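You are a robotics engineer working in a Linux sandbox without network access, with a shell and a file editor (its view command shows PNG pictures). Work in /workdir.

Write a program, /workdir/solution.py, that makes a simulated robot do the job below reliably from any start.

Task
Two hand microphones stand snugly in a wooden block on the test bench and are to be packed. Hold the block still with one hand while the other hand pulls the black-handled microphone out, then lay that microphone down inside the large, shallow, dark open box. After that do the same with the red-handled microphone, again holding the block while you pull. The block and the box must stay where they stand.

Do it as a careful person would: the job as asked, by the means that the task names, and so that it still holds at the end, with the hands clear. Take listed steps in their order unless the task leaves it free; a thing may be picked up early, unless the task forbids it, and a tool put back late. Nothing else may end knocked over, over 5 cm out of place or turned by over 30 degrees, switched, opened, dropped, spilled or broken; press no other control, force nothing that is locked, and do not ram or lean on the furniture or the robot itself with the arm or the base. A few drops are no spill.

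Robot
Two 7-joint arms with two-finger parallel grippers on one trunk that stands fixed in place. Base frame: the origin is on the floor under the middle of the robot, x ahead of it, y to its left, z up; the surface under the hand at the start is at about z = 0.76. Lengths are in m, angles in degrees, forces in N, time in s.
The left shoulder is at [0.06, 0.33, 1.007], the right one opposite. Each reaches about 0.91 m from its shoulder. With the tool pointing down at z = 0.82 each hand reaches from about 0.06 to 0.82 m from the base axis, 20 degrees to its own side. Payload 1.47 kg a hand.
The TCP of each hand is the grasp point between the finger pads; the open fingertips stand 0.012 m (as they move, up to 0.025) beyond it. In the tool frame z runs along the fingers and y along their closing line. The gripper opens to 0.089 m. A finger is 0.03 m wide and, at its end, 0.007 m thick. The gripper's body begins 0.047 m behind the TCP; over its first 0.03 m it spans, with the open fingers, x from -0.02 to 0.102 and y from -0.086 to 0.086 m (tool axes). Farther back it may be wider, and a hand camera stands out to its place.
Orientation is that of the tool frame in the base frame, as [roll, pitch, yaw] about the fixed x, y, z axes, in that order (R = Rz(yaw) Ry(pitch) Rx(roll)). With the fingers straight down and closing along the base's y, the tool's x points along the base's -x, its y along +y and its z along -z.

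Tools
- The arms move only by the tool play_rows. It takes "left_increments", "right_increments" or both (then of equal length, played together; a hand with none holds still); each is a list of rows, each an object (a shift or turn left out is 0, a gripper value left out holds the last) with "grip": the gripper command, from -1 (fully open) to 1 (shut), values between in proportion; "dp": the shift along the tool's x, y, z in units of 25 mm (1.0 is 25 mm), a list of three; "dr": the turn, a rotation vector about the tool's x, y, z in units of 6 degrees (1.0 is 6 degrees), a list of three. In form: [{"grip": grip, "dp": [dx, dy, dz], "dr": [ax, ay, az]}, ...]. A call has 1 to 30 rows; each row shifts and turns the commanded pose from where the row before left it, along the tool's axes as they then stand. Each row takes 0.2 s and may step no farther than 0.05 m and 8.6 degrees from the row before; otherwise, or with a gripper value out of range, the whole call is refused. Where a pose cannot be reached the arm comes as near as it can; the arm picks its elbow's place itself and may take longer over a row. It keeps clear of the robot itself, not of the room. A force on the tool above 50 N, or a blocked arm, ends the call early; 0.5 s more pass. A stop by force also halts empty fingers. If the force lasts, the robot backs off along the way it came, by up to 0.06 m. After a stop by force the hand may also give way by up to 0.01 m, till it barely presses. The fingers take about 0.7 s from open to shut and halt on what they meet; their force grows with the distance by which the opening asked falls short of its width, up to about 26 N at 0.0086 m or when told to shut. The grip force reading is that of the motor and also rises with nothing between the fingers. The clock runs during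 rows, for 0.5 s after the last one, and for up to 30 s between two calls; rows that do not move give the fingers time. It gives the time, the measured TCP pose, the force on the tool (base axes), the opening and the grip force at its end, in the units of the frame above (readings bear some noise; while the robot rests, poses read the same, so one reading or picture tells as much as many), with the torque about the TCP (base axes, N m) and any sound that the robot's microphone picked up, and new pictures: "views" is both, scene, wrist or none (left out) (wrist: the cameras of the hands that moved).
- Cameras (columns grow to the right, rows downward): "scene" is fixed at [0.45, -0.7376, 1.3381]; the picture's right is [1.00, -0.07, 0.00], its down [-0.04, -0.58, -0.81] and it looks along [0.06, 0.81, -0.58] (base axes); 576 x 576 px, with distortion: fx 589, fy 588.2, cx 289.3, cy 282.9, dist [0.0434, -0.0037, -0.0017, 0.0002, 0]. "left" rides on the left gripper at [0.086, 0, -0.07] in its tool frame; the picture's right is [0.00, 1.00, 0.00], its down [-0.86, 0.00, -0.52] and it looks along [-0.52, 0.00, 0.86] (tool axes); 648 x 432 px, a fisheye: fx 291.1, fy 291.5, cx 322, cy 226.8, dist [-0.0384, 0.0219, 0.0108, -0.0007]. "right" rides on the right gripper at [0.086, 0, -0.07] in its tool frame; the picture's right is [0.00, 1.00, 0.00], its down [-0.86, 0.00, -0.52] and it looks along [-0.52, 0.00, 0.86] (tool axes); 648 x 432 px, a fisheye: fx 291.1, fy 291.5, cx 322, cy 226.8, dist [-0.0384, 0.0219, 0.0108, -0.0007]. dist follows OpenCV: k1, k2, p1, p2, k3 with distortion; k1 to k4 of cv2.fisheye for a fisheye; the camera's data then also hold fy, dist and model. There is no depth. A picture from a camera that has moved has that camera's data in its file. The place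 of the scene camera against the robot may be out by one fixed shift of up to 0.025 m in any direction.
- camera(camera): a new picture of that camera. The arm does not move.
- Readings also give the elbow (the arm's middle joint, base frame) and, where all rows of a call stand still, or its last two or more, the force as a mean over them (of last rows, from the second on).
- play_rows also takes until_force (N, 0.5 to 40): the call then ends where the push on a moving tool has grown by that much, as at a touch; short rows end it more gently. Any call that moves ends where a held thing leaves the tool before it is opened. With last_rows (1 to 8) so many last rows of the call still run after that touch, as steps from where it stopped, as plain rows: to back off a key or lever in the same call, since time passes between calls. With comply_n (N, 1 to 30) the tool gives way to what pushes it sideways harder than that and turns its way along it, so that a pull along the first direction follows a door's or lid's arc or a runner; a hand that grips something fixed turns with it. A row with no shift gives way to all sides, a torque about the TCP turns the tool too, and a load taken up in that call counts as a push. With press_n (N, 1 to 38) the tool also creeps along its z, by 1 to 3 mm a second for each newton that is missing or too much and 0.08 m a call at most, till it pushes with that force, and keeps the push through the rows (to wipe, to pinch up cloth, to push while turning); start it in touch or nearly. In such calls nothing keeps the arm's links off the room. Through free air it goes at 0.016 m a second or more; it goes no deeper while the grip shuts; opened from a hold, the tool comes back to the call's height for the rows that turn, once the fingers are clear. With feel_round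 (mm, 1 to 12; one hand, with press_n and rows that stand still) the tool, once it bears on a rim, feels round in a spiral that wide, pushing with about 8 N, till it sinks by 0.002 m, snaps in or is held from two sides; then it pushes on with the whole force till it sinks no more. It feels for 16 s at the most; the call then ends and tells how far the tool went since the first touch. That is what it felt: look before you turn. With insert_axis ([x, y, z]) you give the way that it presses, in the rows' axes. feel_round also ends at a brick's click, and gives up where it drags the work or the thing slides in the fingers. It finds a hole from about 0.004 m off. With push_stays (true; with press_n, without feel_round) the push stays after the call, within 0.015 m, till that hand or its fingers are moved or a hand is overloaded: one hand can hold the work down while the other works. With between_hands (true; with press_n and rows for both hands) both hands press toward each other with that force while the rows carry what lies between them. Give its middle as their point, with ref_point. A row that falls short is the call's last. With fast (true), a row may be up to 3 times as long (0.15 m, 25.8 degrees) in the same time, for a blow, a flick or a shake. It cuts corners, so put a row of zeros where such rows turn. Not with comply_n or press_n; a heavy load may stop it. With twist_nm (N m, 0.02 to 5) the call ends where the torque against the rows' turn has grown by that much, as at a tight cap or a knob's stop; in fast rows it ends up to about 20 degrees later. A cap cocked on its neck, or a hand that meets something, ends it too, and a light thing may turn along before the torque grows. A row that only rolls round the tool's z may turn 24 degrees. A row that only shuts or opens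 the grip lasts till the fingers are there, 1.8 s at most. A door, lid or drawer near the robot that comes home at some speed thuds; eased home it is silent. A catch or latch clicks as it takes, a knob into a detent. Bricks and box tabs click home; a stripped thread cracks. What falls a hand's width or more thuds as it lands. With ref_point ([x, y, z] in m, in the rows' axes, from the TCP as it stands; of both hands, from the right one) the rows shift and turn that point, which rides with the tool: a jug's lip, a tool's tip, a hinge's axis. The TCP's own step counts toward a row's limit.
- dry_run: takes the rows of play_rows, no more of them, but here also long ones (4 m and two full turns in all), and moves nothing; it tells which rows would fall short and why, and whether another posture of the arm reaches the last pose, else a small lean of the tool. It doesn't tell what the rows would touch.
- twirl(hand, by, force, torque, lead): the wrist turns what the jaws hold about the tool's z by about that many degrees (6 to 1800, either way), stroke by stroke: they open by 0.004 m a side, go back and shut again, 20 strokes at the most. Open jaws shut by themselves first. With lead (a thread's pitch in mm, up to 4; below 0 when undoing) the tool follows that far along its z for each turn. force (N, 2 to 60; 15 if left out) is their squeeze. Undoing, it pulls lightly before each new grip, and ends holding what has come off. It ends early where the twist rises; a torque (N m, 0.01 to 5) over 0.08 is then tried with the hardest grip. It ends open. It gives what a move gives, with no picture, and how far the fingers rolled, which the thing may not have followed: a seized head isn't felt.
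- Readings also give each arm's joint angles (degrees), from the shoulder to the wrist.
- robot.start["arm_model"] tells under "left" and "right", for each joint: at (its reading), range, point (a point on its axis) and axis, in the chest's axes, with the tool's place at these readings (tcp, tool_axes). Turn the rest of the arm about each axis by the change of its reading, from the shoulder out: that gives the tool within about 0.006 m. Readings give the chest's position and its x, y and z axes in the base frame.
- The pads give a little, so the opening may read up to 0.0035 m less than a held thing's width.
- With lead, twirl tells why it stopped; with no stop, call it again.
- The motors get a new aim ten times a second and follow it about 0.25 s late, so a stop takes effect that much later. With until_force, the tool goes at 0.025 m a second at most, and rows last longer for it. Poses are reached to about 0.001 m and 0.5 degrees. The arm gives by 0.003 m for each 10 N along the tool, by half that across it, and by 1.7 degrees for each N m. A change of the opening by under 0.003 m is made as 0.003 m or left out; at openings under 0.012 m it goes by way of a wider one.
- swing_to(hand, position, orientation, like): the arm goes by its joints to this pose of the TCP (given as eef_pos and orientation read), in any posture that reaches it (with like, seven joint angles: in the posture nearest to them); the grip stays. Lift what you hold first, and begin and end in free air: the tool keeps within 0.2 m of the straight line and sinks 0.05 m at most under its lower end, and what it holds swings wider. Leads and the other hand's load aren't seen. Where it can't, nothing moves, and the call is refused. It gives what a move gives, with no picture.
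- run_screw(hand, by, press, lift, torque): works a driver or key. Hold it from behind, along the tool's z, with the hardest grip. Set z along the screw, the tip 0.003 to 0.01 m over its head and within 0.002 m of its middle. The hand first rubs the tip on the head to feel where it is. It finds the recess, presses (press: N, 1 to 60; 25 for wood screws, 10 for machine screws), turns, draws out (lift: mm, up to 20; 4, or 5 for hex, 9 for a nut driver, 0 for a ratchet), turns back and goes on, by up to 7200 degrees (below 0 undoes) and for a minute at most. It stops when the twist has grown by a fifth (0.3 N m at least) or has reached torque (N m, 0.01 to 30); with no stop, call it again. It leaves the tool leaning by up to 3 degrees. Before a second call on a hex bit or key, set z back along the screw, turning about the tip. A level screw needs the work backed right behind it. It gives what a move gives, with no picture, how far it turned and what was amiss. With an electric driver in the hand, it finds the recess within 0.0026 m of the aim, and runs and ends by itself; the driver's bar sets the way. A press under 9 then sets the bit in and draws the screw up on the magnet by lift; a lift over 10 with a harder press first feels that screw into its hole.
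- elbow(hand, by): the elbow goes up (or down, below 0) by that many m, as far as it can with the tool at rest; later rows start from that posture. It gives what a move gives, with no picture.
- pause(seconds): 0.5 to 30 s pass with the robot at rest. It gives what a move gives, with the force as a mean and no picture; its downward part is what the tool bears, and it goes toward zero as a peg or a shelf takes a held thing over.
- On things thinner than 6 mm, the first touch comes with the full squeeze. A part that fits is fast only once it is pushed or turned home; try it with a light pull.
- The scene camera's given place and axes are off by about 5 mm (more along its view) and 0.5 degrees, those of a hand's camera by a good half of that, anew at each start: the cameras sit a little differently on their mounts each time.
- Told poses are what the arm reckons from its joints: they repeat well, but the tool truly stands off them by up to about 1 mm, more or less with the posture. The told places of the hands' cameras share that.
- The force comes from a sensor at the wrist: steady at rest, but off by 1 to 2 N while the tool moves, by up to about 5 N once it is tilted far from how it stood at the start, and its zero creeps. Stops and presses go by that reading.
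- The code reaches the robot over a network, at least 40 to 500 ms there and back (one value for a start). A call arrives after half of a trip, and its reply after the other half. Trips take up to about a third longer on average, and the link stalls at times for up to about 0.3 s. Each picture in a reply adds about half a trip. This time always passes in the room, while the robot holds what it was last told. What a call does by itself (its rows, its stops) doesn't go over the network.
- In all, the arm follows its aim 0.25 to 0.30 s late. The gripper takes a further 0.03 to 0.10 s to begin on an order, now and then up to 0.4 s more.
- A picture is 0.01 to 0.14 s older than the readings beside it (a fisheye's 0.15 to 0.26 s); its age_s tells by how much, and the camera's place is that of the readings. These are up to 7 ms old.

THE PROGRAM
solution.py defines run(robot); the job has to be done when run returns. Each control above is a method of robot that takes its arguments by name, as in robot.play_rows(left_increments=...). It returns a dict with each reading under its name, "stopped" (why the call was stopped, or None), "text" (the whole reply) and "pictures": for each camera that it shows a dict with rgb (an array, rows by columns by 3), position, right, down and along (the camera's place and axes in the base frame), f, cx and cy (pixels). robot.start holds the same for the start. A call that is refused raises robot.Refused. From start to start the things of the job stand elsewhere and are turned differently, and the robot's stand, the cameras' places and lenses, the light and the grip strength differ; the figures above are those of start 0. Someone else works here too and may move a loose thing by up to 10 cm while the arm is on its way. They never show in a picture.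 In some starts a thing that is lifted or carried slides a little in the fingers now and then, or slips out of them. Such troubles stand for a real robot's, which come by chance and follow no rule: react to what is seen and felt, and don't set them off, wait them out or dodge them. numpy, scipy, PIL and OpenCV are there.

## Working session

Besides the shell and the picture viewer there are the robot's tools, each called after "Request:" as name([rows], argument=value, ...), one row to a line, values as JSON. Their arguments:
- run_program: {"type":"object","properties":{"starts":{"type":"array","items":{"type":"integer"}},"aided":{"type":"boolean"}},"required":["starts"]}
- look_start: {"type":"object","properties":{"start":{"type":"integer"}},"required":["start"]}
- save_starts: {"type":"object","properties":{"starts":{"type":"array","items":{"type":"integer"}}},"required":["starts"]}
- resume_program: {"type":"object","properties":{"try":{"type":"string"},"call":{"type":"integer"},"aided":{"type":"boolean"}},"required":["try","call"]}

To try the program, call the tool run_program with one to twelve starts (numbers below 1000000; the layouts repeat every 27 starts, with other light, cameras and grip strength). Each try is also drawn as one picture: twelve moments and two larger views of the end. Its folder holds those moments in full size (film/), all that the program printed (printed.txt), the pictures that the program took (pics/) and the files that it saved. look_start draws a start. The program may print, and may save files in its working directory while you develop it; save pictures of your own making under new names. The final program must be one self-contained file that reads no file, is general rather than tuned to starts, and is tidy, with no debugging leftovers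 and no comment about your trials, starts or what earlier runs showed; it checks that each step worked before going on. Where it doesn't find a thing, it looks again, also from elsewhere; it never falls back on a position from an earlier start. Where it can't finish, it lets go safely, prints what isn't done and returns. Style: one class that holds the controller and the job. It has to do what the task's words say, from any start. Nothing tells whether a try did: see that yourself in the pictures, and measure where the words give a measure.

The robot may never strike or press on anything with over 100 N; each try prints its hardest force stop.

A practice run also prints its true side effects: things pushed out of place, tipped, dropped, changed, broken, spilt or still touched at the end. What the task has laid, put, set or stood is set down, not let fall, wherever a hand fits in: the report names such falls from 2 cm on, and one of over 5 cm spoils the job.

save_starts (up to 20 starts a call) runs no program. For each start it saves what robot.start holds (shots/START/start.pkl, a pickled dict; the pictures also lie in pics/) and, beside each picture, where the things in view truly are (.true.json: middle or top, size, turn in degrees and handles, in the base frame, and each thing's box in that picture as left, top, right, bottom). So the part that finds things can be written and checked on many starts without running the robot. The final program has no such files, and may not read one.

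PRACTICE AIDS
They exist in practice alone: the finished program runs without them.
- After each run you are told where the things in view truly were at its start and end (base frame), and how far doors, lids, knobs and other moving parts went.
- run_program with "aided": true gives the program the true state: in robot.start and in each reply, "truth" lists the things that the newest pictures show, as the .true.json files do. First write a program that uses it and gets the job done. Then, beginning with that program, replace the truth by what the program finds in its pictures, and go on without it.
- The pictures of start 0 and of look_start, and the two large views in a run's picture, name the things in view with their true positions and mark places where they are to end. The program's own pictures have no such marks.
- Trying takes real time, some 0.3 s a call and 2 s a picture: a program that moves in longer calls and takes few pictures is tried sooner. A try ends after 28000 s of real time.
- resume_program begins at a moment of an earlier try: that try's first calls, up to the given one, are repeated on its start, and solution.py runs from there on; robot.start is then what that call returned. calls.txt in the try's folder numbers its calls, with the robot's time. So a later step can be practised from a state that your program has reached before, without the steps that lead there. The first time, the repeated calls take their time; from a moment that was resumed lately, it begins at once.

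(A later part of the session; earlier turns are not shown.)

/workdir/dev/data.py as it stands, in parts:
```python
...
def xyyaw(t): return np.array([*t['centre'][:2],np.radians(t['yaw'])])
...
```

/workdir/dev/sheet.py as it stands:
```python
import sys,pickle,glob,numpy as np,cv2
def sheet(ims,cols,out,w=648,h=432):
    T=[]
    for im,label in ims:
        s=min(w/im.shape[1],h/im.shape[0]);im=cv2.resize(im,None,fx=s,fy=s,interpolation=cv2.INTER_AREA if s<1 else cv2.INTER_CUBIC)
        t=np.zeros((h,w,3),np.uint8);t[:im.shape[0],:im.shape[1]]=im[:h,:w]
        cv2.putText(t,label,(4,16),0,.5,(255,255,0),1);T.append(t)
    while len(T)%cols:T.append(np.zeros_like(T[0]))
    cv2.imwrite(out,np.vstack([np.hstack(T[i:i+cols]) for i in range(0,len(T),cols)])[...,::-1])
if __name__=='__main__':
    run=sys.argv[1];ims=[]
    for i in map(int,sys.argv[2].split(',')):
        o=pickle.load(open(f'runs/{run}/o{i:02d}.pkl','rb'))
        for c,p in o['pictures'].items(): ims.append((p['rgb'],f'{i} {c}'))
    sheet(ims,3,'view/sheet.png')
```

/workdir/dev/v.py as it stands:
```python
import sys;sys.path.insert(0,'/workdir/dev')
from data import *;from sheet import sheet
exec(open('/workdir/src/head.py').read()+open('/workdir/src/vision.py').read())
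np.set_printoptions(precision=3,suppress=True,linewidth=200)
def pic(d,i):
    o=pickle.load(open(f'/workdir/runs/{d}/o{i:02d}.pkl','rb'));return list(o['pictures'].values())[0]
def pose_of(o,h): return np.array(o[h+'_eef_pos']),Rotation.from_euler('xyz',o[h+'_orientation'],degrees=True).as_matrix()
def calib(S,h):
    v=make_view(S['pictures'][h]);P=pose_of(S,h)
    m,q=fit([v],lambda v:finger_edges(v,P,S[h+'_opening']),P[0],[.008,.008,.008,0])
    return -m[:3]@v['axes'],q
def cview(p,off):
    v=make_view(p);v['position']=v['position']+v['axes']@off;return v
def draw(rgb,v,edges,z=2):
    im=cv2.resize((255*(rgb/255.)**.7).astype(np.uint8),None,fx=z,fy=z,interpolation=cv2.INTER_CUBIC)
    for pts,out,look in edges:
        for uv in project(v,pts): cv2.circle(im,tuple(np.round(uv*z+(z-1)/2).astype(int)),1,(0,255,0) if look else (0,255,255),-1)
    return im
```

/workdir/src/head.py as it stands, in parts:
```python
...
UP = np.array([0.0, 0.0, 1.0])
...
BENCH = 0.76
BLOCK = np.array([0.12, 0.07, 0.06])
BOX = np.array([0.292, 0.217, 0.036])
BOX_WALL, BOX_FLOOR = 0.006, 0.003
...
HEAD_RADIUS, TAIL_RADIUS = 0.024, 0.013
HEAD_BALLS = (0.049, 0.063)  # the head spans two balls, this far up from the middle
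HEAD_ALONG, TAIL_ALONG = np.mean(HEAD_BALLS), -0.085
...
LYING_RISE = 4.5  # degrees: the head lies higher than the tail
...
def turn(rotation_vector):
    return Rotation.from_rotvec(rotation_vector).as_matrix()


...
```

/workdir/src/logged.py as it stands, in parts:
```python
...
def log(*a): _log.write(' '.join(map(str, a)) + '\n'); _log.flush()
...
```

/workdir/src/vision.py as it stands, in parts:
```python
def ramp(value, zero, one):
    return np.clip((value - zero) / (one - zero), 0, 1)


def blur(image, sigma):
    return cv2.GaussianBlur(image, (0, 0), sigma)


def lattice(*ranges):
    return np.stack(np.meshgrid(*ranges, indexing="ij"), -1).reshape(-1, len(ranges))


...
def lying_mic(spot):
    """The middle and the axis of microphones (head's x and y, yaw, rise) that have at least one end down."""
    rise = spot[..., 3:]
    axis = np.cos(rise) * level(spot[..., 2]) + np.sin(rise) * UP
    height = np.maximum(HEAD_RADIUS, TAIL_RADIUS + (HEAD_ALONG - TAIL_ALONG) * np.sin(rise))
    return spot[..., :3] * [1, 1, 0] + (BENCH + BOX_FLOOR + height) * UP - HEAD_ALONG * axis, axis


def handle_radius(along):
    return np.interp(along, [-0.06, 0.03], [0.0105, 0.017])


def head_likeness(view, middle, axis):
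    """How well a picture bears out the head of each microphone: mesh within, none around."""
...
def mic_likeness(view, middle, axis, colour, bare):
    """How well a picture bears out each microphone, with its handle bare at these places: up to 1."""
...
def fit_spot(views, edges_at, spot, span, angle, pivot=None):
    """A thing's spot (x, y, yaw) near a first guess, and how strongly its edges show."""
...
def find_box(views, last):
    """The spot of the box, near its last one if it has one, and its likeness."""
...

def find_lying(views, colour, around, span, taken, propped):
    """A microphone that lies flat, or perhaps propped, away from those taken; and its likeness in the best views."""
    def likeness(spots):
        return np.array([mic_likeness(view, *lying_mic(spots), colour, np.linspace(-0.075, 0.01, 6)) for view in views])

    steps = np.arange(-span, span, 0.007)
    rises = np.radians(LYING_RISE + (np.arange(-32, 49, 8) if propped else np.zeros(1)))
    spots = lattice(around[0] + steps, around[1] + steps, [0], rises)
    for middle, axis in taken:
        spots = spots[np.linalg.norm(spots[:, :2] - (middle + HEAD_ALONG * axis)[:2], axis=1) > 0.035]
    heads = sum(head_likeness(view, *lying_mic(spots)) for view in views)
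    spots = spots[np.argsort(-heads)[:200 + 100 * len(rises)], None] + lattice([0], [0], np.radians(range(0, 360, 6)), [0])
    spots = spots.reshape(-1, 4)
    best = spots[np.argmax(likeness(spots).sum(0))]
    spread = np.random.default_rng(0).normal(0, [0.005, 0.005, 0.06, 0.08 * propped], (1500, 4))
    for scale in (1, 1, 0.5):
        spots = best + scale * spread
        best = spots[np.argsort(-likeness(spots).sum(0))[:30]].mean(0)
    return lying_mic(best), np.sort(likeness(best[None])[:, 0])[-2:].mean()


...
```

```bash
cd /workdir && cat src/logged.py && cat src/hook_drop.py && cat dev/fake.py && cat dev/t_pick.py && cat dev/t_lie3.py && ls && ls dev
```

```text
import pickle, time, traceback
_log = open('log.txt', 'w')
def log(*a): _log.write(' '.join(map(str, a)) + '\n'); _log.flush()
np.set_printoptions(precision=4, suppress=True, linewidth=200)
def _wrap(name):
    f = globals()[name]
    def g(*a, **k):
        t = time.process_time(); r = f(*a, **k); J = Logged.me
        n = {'find_block': 'microphone block', 'find_box': 'flat gift box'}.get(name) or a[1] + ' hand microphone'
        e = ''
        if n in J.known:
            d = r[0] - J.true(n); per = np.pi if 'box' in name else 2 * np.pi if 'block' in name else np.pi / 2
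            e = 'err %.1f mm %.1f deg' % (1000 * np.linalg.norm(d[:2]), np.degrees((d[2] + per / 2) % per - per / 2))
        log('  SEE', name, a[1] if name != 'find_box' else '', len(a[0]), r[0], 'like %.2f' % np.ravel(r[1])[0], e, 'cpu %.1f' % (time.process_time() - t), np.round(np.ravel(r[1])[1:], 2) if np.size(r[1]) > 1 else '')
        return r
    globals()[name] = g
for _n in ('find_block', 'find_box', 'find_lying'): _wrap(_n)
class Logged(Packer):
    n = 0; known = {}; prev = {}; hand_prev = {}
    def call(s, control, **k):
        try: o = Packer.call(s, control, **k)
        except s.robot.Refused as e:
            log('!!REFUSED', control, str(e)[:200]); raise
        h = k.get('hand') or k.get('camera') or ('left' if 'left_increments' in k else 'right')
        st = s.state
        who = '/'.join(f.name for f in traceback.extract_stack()[-7:-1] if f.name not in ('call', 'play', 'run', '<module>', '<listcomp>', 'pack'))
        if h in OTHER and control != 'camera':
            log(f"t={st['time']} {control} {who} {h} p={st[h+'_eef_pos']} F={st[h+'_wrist_force']} w={st[h+'_opening']} q={st[h+'_joint angles']}", o['stopped'] or '')
            for l in o['text'].split('\n'):
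                if not l.startswith(('left_', 'right_', 'chest', 'time', 'left joints', 'right joints', 'stopped')): log('    #', l[:200])
        if o.get('pictures'):
            s.n += 1; o['who'] = who; o['standing'] = list(s.standing); o['shift'] = dict(s.camera_shift); pickle.dump(o, open(f'o{s.n:02d}.pkl', 'wb'))
            log(f"  picture {s.n} {who} {h}")
        s.note(o)
        return o
    def note(s, o):
        for t in o.get('truth', []):
            n = t['name']
            if 'top' in t: continue
            s.known[n] = t
            v = np.r_[t['centre'], t.get('yaw', 0) / 1000]
            if 'hand mic' not in n:
                if n in s.prev and np.abs(v - s.prev[n]).max() > .004: log('!!MOVED', n, s.prev[n], v, 't', s.state['time'])
                s.prev[n] = v
                continue
            for h in ('left', 'right'):
                p, R = s.pose(h); l = R.T @ (np.array(t['centre']) - p)
                if .02 < s.state[h + '_opening'] < .045 and np.linalg.norm(l) < .07 and abs(l[1]) < .02:
                    tilt = t['tilt'] - np.degrees(np.arccos((R @ [np.cos(.436), 0, -np.sin(.436)])[2]))
                    l = np.r_[l, tilt / 1000]
                    if n not in s.hand_prev: s.hand_prev[n] = l; log('   inhand', n[:5], l)
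                    elif np.abs(l - s.hand_prev[n]).max() > .004: log('!!SLID', n[:5], s.hand_prev[n], l, 't', s.state['time']); s.hand_prev[n] = l
    def true(s, name):
        t = s.known[name]; return np.array([*t['centre'][:2], np.radians(t['yaw'])])
    def recover(s):
        log('!!RECOVER'); Packer.recover(s)
#HOOK

_print = print
def print(*a): log('!!PRINT' if 'Both' not in a[0] else 'DONE', *a); _print(*a)
def run(robot):
    job = Logged.me = Logged(robot)
    job.note(robot.start); pickle.dump(robot.start, open('o00.pkl', 'wb'))
    try: job.run()
    except Exception as e:
        log('!!CRASH', traceback.format_exc()); _print('CRASH', e)
    dropped = False
    def lay(s, colour):
        rng = np.random.default_rng(int(1e4 * abs(s.robot.start['left_eef_pos'][2]) + 1e5 * abs(s.robot.start['right_eef_pos'][0])))
        which, frac = COLOURS[rng.integers(2)], rng.uniform(0.0, 0.9)
        if colour == which and not s.dropped:
            s.dropped = True; h = s.carrier
            if h == 'left': s.park('right')
            rows = s.rows(h, [s.best_path_down(h, s.lay_spots(colour))[0]], 0.02)
            s.play(h, rows[:max(1, int(frac * len(rows)))]); log('!!DROP', colour, frac, s.pose(h)[0])
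            s.grip(h, 0.075); s.call('pause', seconds=1); s.grip(h, 0)
            raise RuntimeError('dropped on purpose')
        Packer.lay(s, colour)
"offline kinematic stand-in for the robot, to test planning"
import sys,os,time,numpy as np
sys.path.insert(0,'/workdir/dev')
from common import load,truth
from scipy.spatial.transform import Rotation
ns={};exec(''.join(open(f'/workdir/src/{n}.py').read() for n in('head','vision','job')),ns);globals().update({k:v for k,v in ns.items() if not k.startswith('__')})
class Fake(Packer):
    def __init__(s,st,dblock=(0,0,0),dbox=(0,0,0)):
        class R: start=load(st);Refused=KeyError
        Packer.__init__(s,R);s.state=dict(s.state);T=truth(st)
        f=lambda n:np.array([*T[n]['centre'][:2],np.radians(T[n]['yaw'])])
        s.block,s.box=f('microphone block')+dblock,f('flat gift box')+dbox;s.out=[];s.low=1
    def set(s,h,q):
        p,R,P,_=forward(s.arms[h],q);s.state[h+'_eef_pos']=p[0];s.state[h+'_orientation']=Rotation.from_matrix(R[0]).as_euler('xyz',degrees=True);s.state[h+'_joint angles']=np.degrees(q[0])
    def move(s,h,*path,**k):
        q,e=follow(s.arms[h],s.joints(h),[s.pose(h),*path]);s.set(h,q);s.low=min(s.low,e[0])
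        if e[0]<=0: raise RuntimeError('short '+sys._getframe(1).f_code.co_name)
    def swing(s,h,pose,P):
        if not P: raise RuntimeError('no posture')
        s.out.append(h[0]);s.set(h,P[0][None])
    def grip(s,h,w): s.state[h+'_opening']=w;return .07
    def touch(s,h,d,f): s.move(h,shifted(s.pose(h),-(d-.01)*UP))
    def play(s,*a,**k): pass
    def check_held(s,h): pass
    def look(s,*a): return a
    def check_block(s,*a): pass
    def check_box(s,*a): s.out.append('lean%d'%round(np.degrees(np.arcsin(s.pose(s.carrier)[1][2,1]))))
    def check_lying(s,V,c,*a):
        if c not in s.lying:
            p,R=s.pose(V[0]);s.lying[c]=np.array([*(p+GRASP_DEPTH*R[:,2])[:2],np.arctan2(R[1,0],R[0,0])])
        return True
    def get_ready(s,c):
        w=Packer.get_ready(s,c);s.out.append(str(w).replace(' ',''));return w
if __name__=='__main__':
    for st in map(int,sys.argv[1:]):
        f=Fake(st);t=time.time()
        try:f.pack()
        except RuntimeError as e:f.out.append('FAIL '+str(e))
        print(st,round(time.time()-t),'ease %.3f'%f.low,*f.out,flush=True)
from fake import *
rng=np.random.default_rng(int(sys.argv[1]));bad=0
for k in range(25):
    st=int(rng.integers(27));f=Fake(st);f.park('left');f.park('right');f.standing=['red']
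    while 1:
        t=rng.uniform(0,1);spot=f.block*(1-t)+f.box*t+rng.normal(0,.05,3);spot[2]=rng.uniform(-np.pi,np.pi)
        ends=spot+np.outer([.08,0,-.085],level(spot[2]))
        if (np.linalg.norm(np.maximum(np.abs(((ends-f.block)@turn(f.block[2]*UP))[:,:2])-BLOCK[:2]/2,0),axis=1)>.025).all():break
    f.lying={'black':spot};f.out=[];t=time.time()
    try: f.pick_up('black');f.lay('black')
    except RuntimeError as e: bad+=1;print(st,spot.round(2),f.block.round(2),e,f.out,round(time.time()-t))
print('bad',bad)
from v import *
import time
ims=[];rows=[]
def dr(rgb,v,mic):
    im=(255*(rgb/255.)**.7).astype(np.uint8).copy();e=np.round(project(v,ends_of(*mic))).astype(int)
    cv2.line(im,tuple(e[0]),tuple(e[1]),(0,255,0),1);cv2.circle(im,tuple(e[0]),4,(0,255,0),1);return im
for d in sorted(sum([glob.glob(f'/workdir/runs/{r}') for r in sys.argv[1:]],[])):
    R=list(run(d));seen=set()
    for n,(i,o,K,now) in enumerate(R):
        if i and 'scene' in o['pictures'] and 'look_around' in o['who']:
            grp=[r for r in R[n:n+3] if 'look_around' in r[1]['who']];K=grp[-1][2]
            P=[(c,p) for r in grp for c,p in r[1]['pictures'].items()];V=[cview(p,R[-1][1]['shift'][c]) for c,p in P]
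            mid=(xyyaw(K['flat gift box'])+xyyaw(K['microphone block']))/2;taken=[]
            for c in ('red','black'):
                t=K[c+' hand microphone']
                if t['tilt']<10: continue
                key=(c,*np.round(t['centre'],2))
                t0=time.time();mic,q=find_lying(V,c,mid,.4,taken,True);taken=[mic]
                if key in seen: continue
                seen.add(key);e=(mic[0]-t['centre'])*1000
                print(d[-3:],i,c,'err',e.round(),'tilt',round(np.degrees(np.arccos(mic[1][2]))),t['tilt'],'like %.2f'%q,'cpu %.1f'%(time.time()-t0))
                if np.linalg.norm(e)>12: ims.extend((dr(p['rgb'],v,mic),f'{d[-3:]} {i} {c}') for (cam,p),v in zip(P,V))
if ims: sheet(ims[:12],3,'/workdir/view/sheet.png')
dev
mk.sh
pics
runs
shots
solution.py
src
start0
view
cam.py
common.py
data.py
e1.py
e2.py
e3.py
e4.py
fake.py
kin.py
kin2.py
lib.py
m0.png
m18.png
m27.png
m36.png
m9.png
see.sh
sh.py
sheet.py
stat.py
t1.py
t2.py
t3.py
t4.py
t_box.py
t_box2.py
t_coarse.py
t_col.py
t_dim.py
t_fit.py
t_ik.py
t_lie.py
t_lie2.py
t_lie3.py
t_mesh.py
t_pick.py
t_plan.py
v.py
z.png
z2.png
```

View /workdir/view/sheet.png

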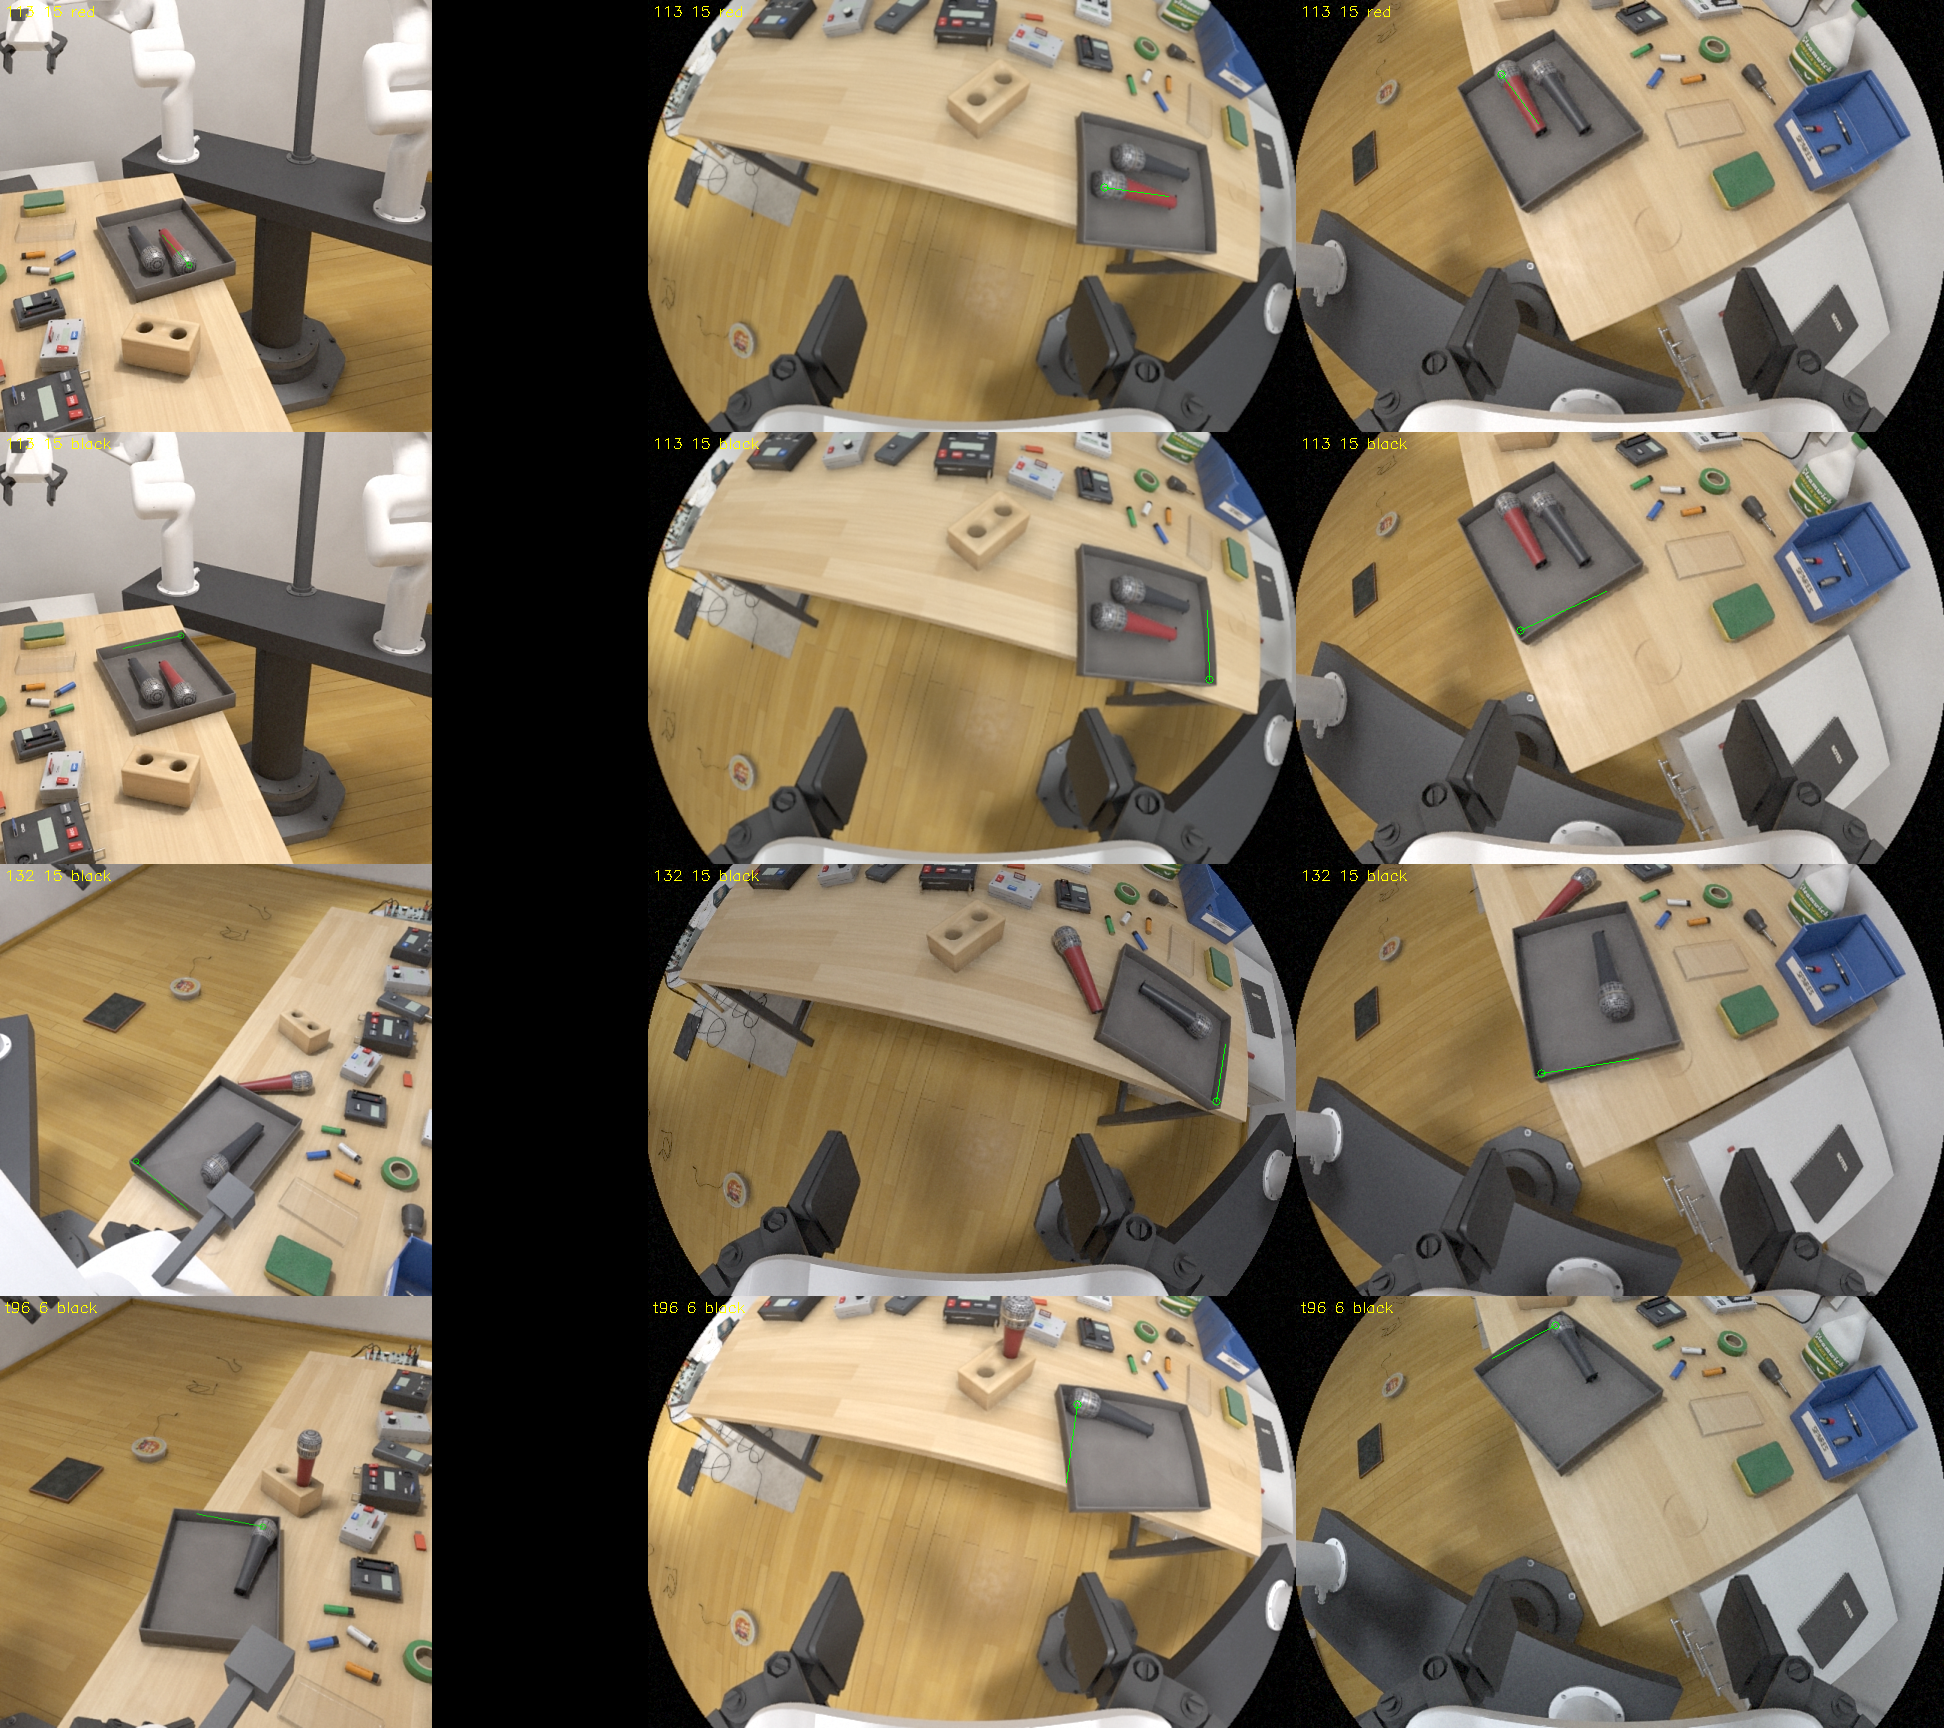

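```bash
cd /workdir && cat dev/v.py dev/data.py dev/see.sh dev/sh.py && ls runs | tail -40 && python3 dev/t_lie3.py '010_*' 011_start133
```

```text
import sys;sys.path.insert(0,'/workdir/dev')
from data import *;from sheet import sheet
exec(open('/workdir/src/head.py').read()+open('/workdir/src/vision.py').read())
np.set_printoptions(precision=3,suppress=True,linewidth=200)
def pic(d,i):
    o=pickle.load(open(f'/workdir/runs/{d}/o{i:02d}.pkl','rb'));return list(o['pictures'].values())[0]
def pose_of(o,h): return np.array(o[h+'_eef_pos']),Rotation.from_euler('xyz',o[h+'_orientation'],degrees=True).as_matrix()
def calib(S,h):
    v=make_view(S['pictures'][h]);P=pose_of(S,h)
    m,q=fit([v],lambda v:finger_edges(v,P,S[h+'_opening']),P[0],[.008,.008,.008,0])
    return -m[:3]@v['axes'],q
def cview(p,off):
    v=make_view(p);v['position']=v['position']+v['axes']@off;return v
def draw(rgb,v,edges,z=2):
    im=cv2.resize((255*(rgb/255.)**.7).astype(np.uint8),None,fx=z,fy=z,interpolation=cv2.INTER_CUBIC)
    for pts,out,look in edges:
        for uv in project(v,pts): cv2.circle(im,tuple(np.round(uv*z+(z-1)/2).astype(int)),1,(0,255,0) if look else (0,255,255),-1)
    return im
import pickle,glob,os,sys,numpy as np
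sys.path.insert(0,'/workdir/dev')
from common import load,truth
def T_of(things):
    T={}
    for t in things:
        if 'top' not in t: T[t['name']]=t
    return T
def xyyaw(t): return np.array([*t['centre'][:2],np.radians(t['yaw'])])
def starts(n=40):
    for s in range(n):
        S=load(s);T=truth(s)
        yield s,S,T
def run(d):
    "replies with pictures of a run, with the truth known up to then"
    K={}
    for f in sorted(glob.glob(d+'/o*.pkl')):
        o=pickle.load(open(f,'rb'));now=T_of(o.get('truth',[]));K.update(now)
        yield int(f[-6:-4]),o,dict(K),now
#!/bin/bash
# see.sh run start [lines]
grep -E "SEE|!!|DONE|picture" /workdir/runs/$1_start$2/log.txt | sed -E 's/\[[-0-9. e]+\] like/like/; s/ +/ /g; s/find_//' | awk '/picture/{p=p" #"$2; next} {print $0 p; p=""}' | head -${3:-30} | cut -c1-170
import sys,pickle;sys.path.insert(0,'/workdir/dev')
from sheet import sheet
ims=[]
for a in sys.argv[1:]:
    r,st,ii=a.split(':')
    for i in ii.split(','):
        o=pickle.load(open(f'/workdir/runs/{r}_start{st}/o{int(i):02d}.pkl','rb'))
        ims+=[(p['rgb'],f'{st} #{i} {c}') for c,p in o['pictures'].items()]
sheet(ims,4,'/workdir/view/sheet.png',486,324)
007_start53
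007_start7
008_start54
008_start56
008_start57
008_start61
008_start67
008_start71
008_start73
008_start75
008_start77
008_start78
008_start79
008_start80
009_start105
009_start106
009_start85
009_start86
009_start87
009_start89
009_start90
009_start91
010_start113
010_start132
010_start93
010_start95
010_start96
010_start97
011_start133
011_start140
011_start141
011_start143
011_start144
011_start146
011_start147
011_start149
011_start150
011_start152
011_start153
011_start155
113 15 red err [ 6. 13.  1.] tilt 86 85 like 0.78 cpu 1.5
113 15 black err [-147.  -62.   -0.] tilt 86 85 like 0.56 cpu 1.4
132 15 red err [ 5. -4.  4.] tilt 86 85 like 0.91 cpu 1.5
132 15 black err [-164.  -21.    0.] tilt 86 85 like 0.61 cpu 1.4
t93 6 black err [ 6. -3. -1.] tilt 62 57 like 0.78 cpu 1.6
t95 6 black err [-1.  8.  1.] tilt 70 74 like 0.70 cpu 1.5
t96 6 black err [ 3. 94. -0.] tilt 86 85 like 0.86 cpu 1.2
t96 11 black err [14. -8. 15.] tilt 102 85 like 0.70 cpu 1.3
t96 16 black err [15. -7. 14.] tilt 101 85 like 0.72 cpu 1.3
t96 21 black err [16. -6. 14.] tilt 100 85 like 0.75 cpu 1.6
t96 26 black err [46. 89.  1.] tilt 84 85 like 0.80 cpu 1.6
t96 31 black err [20. -4. 13.] tilt 99 85 like 0.71 cpu 1.5
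t97 6 black err [-9.  6. -1.] tilt 109 112 like 0.63 cpu 1.3
133 15 black err [101. -96.   0.] tilt 86 86 like 0.61 cpu 1.5
```

```bash
cd /workdir && python3 - <<'EOF'
import re
p='src/vision.py';s=open(p).read()
i=s.index('def find_lying')
s=s[:i]+'''def find_lying(views, colour, around, span, gaps, propped):
    """A microphone that lies flat, or perhaps propped on a thing, and its likeness in the best views."""
    def likeness(spots):
        return np.array([mic_likeness(view, *lying_mic(spots), colour, np.linspace(-0.075, 0.01, 6)) for view in views])

    def merit(spots):
        centres, radii = mic_balls(*lying_mic(spots))
        room = (gaps(centres) - radii).min(1)
        unsupported = ramp(np.abs(np.degrees(spots[:, 3]) - LYING_RISE), 0, 12) * (0.2 + ramp(room, 0.004, 0.02))
        return likeness(spots).mean(0) - 0.3 * ramp(room, -0.004, -0.016) - 0.2 * unsupported

    steps = np.arange(-span, span, 0.007)
    rises = np.radians(LYING_RISE + (np.arange(-32, 49, 8) if propped else np.zeros(1)))
    spots = lattice(around[0] + steps, around[1] + steps, [0], rises)
    spots = spots[gaps(ends_of(*lying_mic(spots))[:, 0]) > HEAD_RADIUS / 2]
    heads = sum(head_likeness(view, *lying_mic(spots)) for view in views)
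    spots = spots[np.argsort(-heads)[:200 + 100 * len(rises)], None] + lattice([0], [0], np.radians(range(0, 360, 6)), [0])
    spots = spots.reshape(-1, 4)
    best = spots[np.argmax(merit(spots))]
    spread = np.random.default_rng(0).normal(0, [0.005, 0.005, 0.06, 0.08 * propped], (1500, 4))
    for scale in (1, 1, 0.5):
        spots = best + scale * spread
        best = spots[np.argsort(-merit(spots))[:30]].mean(0)
    return lying_mic(best), np.sort(likeness(best[None])[:, 0])[-2:].mean()


def in_axes_of(spot, points):
    """Points along and across a thing from its middle, and over the bench."""
    return (points - [*spot[:2], BENCH]) @ turn(spot[2] * UP)


def ends_of(middle, axis):
    """The middle of the head, and the end of the tail."""
    return middle[..., None, :] + np.array([[HEAD_ALONG], [TAIL_ALONG]]) * axis[..., None, :]


def mic_balls(middle, axis):
    """The centres and the radii of balls that fill a microphone."""
    along = np.linspace(TAIL_ALONG + TAIL_RADIUS, 0.02, 7)
    centres = middle[..., None, :] + np.append(along, HEAD_BALLS)[:, None] * axis[..., None, :]
    return centres, np.append(handle_radius(along), [HEAD_RADIUS] * 2)


def gaps_to(box, block, mics, points):
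    """How far points are from the box's walls, the block and these microphones."""
    local = in_axes_of(box, points)
    beside = np.abs((np.abs(local[..., :2]) - (BOX[:2] - BOX_WALL) / 2).max(-1)) - BOX_WALL / 2
    gaps = [np.hypot(np.maximum(beside, 0), np.maximum(local[..., 2] - BOX[2], 0)),
            np.linalg.norm(np.maximum(np.abs(in_axes_of(block, points)) - BLOCK * [0.5, 0.5, 1], 0), axis=-1)]
    for mic in mics:
        gaps += [np.linalg.norm(points - centre, axis=-1) - radius for centre, radius in zip(*mic_balls(*mic))]
    return np.min(gaps, 0)
'''
open(p,'w').write(s)
p='dev/t_lie3.py';s=open(p).read()
s=s.replace("t0=time.time();mic,q=find_lying(V,c,mid,.4,taken,True);taken=[mic]","t0=time.time();mic,q=find_lying(V,c,mid,.4,lambda P:gaps_to(box,blk,taken,P),True);taken=[mic]")
s=s.replace("taken=[]\n","taken=[];blk=xyyaw(K['microphone block']);box=fit_spot(V[1:],box_edges,find_box(V,None)[0],.04,12)[0];be=(box-xyyaw(K['flat gift box']))[:2]*1000\n")
s=s.replace("'cpu %.1f'%(time.time()-t0))","'cpu %.1f'%(time.time()-t0),'box',be.round())")
open(p,'w').write(s)
EOF
python3 dev/t_lie3.py '010_*' 011_start133
```

```text
113 15 red err [9. 7. 4.] tilt 82 85 like 0.78 cpu 1.4 box [-2. -3.]
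113 15 black err [-5. -8. -0.] tilt 85 85 like 0.60 cpu 1.6 box [-2. -3.]
132 15 red err [ 5. -4.  4.] tilt 85 85 like 0.91 cpu 1.4 box [-5. -5.]
132 15 black err [11. -1. -0.] tilt 86 85 like 0.70 cpu 1.7 box [-5. -5.]
t93 6 black err [ 6. -2.  1.] tilt 61 57 like 0.78 cpu 1.5 box [-4. -6.]
t95 6 black err [-2.  7.  1.] tilt 71 74 like 0.70 cpu 1.5 box [4. 5.]
t96 6 black err [-4. 84.  7.] tilt 93 85 like 0.87 cpu 1.5 box [-1. -6.]
t96 11 black err [14. -8. 15.] tilt 102 85 like 0.70 cpu 1.5 box [-2. -3.]
t96 16 black err [15. -7. 14.] tilt 100 85 like 0.72 cpu 1.4 box [-2. -4.]
t96 21 black err [16. -6. 14.] tilt 100 85 like 0.74 cpu 1.4 box [-2. -4.]
t96 26 black err [14. -9. 14.] tilt 100 85 like 0.73 cpu 1.5 box [-2. -3.]
t96 31 black err [20. -4. 13.] tilt 99 85 like 0.71 cpu 1.4 box [-2. -4.]
t97 6 black err [-9.  6. -1.] tilt 109 112 like 0.63 cpu 1.5 box [-2. -1.]
133 15 black err [-8. -1. -0.] tilt 86 86 like 0.72 cpu 1.7 box [-1. -0.]
```

View /workdir/view/sheet.png

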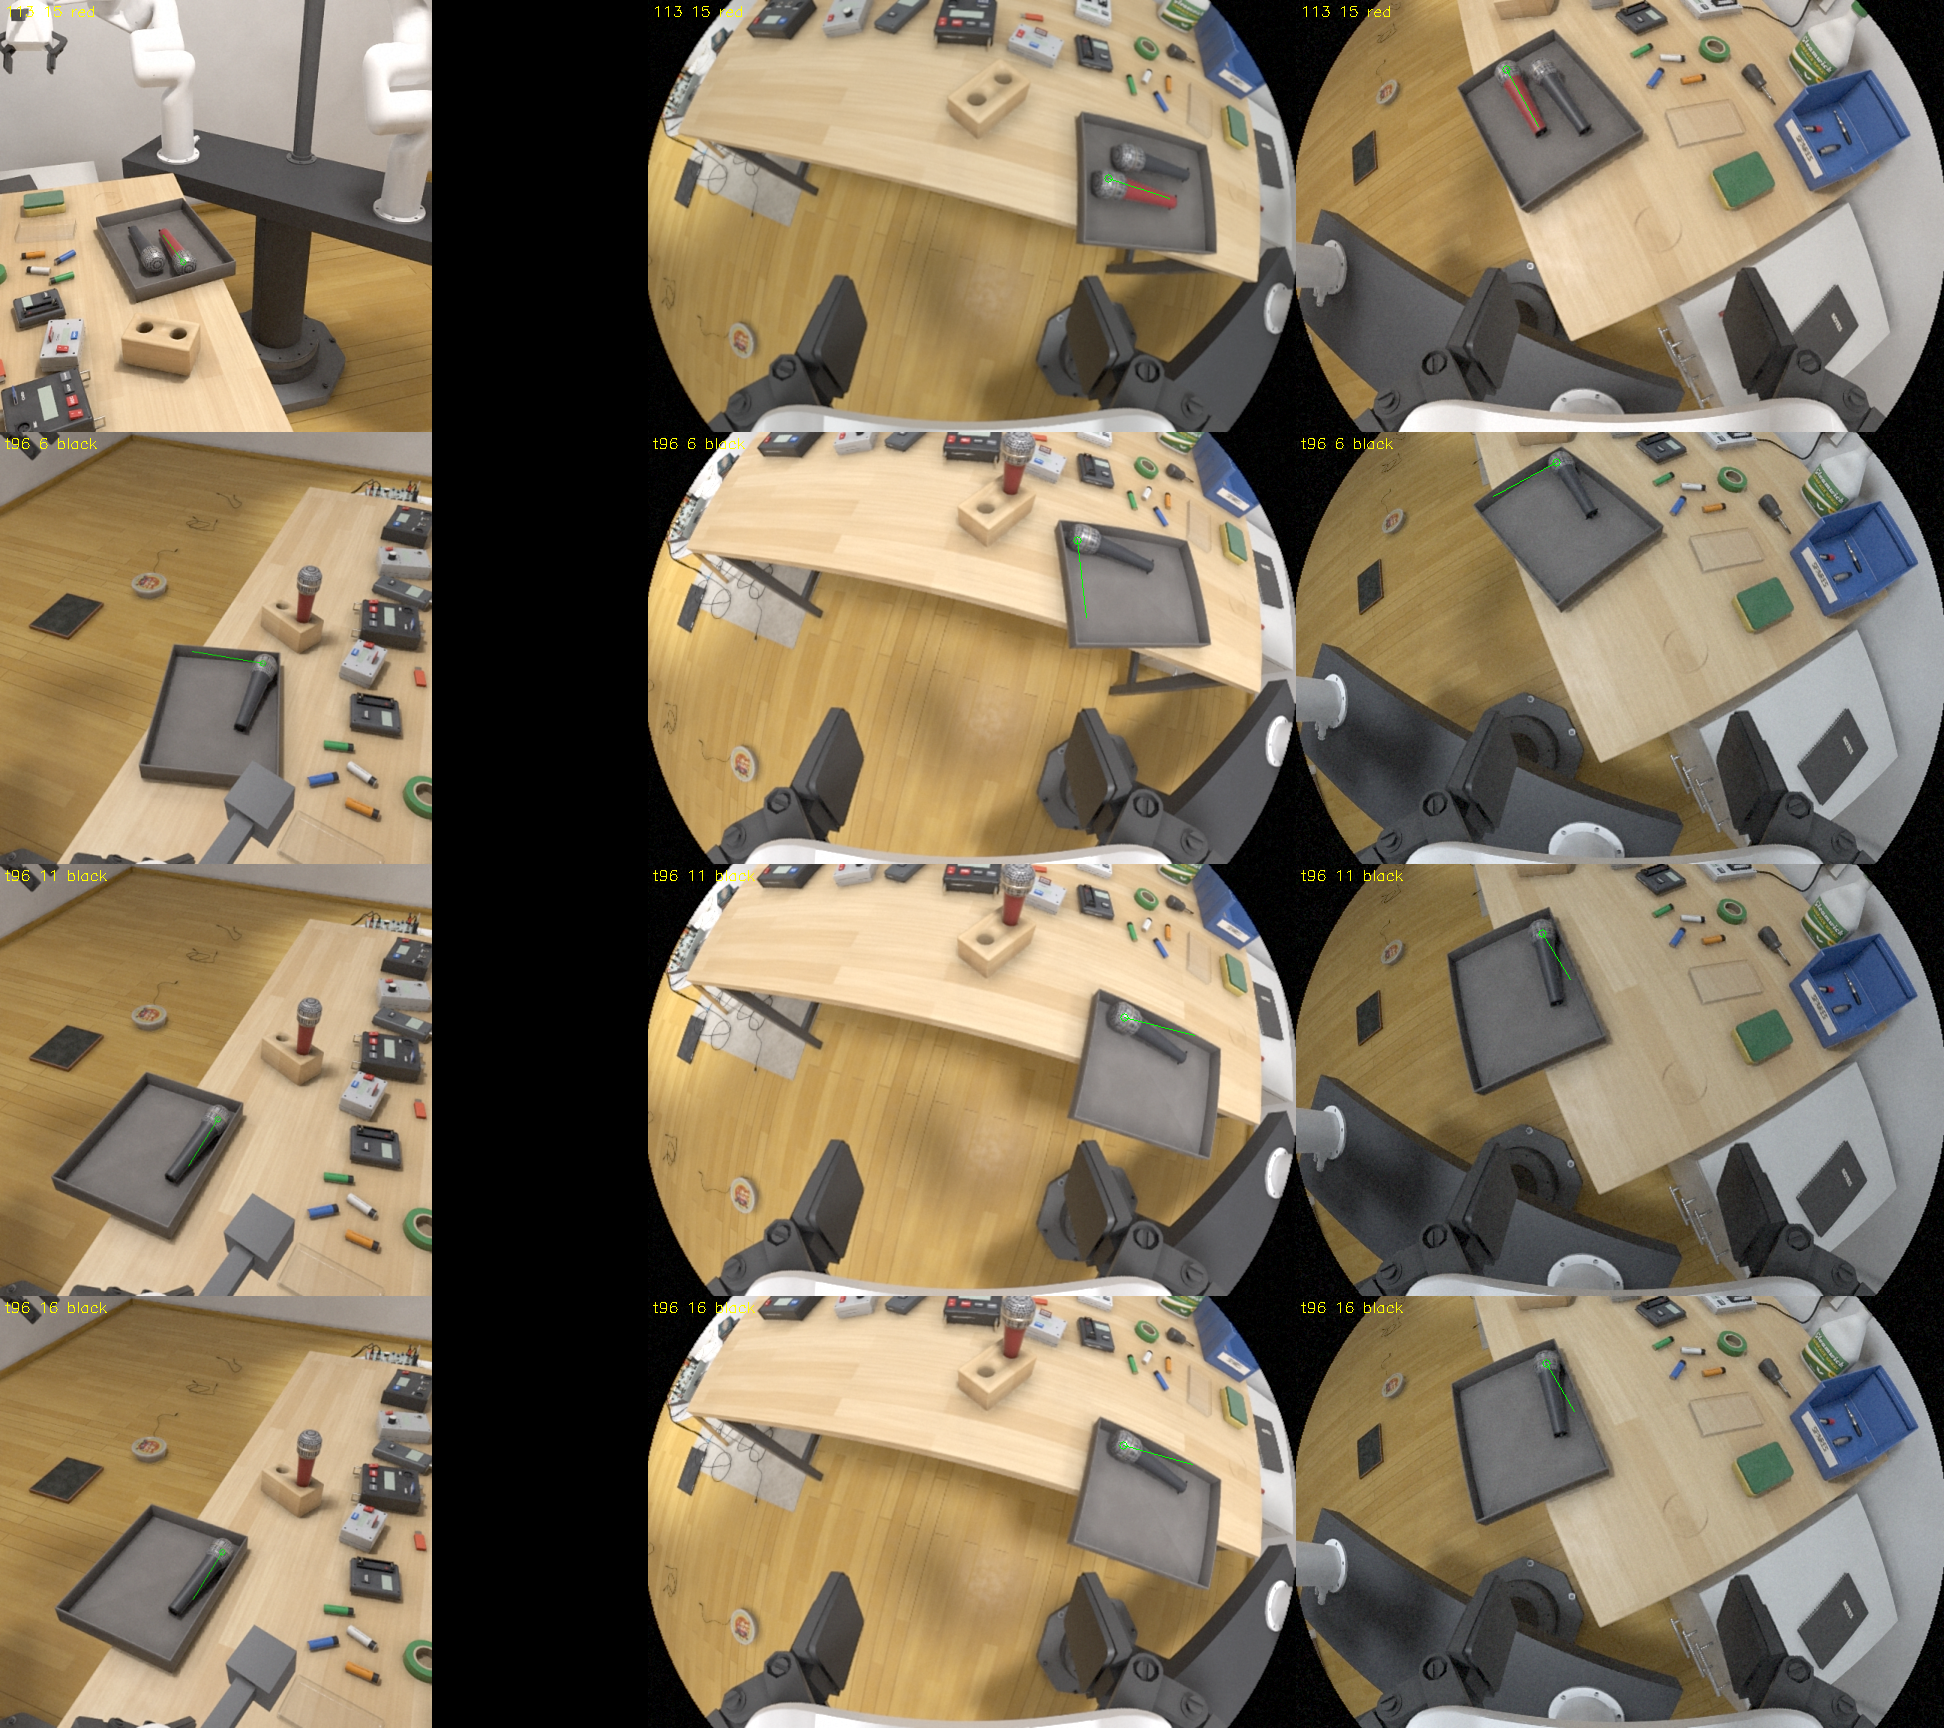

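```bash
cd /workdir && cat > dev/t_blue.py <<'EOF'
from v import *
for d,i,pts in (('010_start96',7,None),):pass
ims=[]
for d,ii in (('010_start96',(6,7,8,9)),('010_start113',(15,16,17)),('010_start132',(15,16,17)),('011_start133',(15,16,17)),('011_start140',(7,14)),('011_start150',(14,))):
    for i in ii:
        rgb=pic(d,i)['rgb'].astype(np.float32);b=blur(rgb,1.2);L=np.log(b+4)
        cool=L[...,2]-L[...,0]
        ims.append((np.repeat(np.clip(128+500*cool,0,255).astype(np.uint8)[...,None],3,2),f'{d} {i}'))
sheet(ims,4,'/workdir/view/sheet.png',486,324)
EOF
python3 dev/t_blue.py
```

```text
(no output)
```

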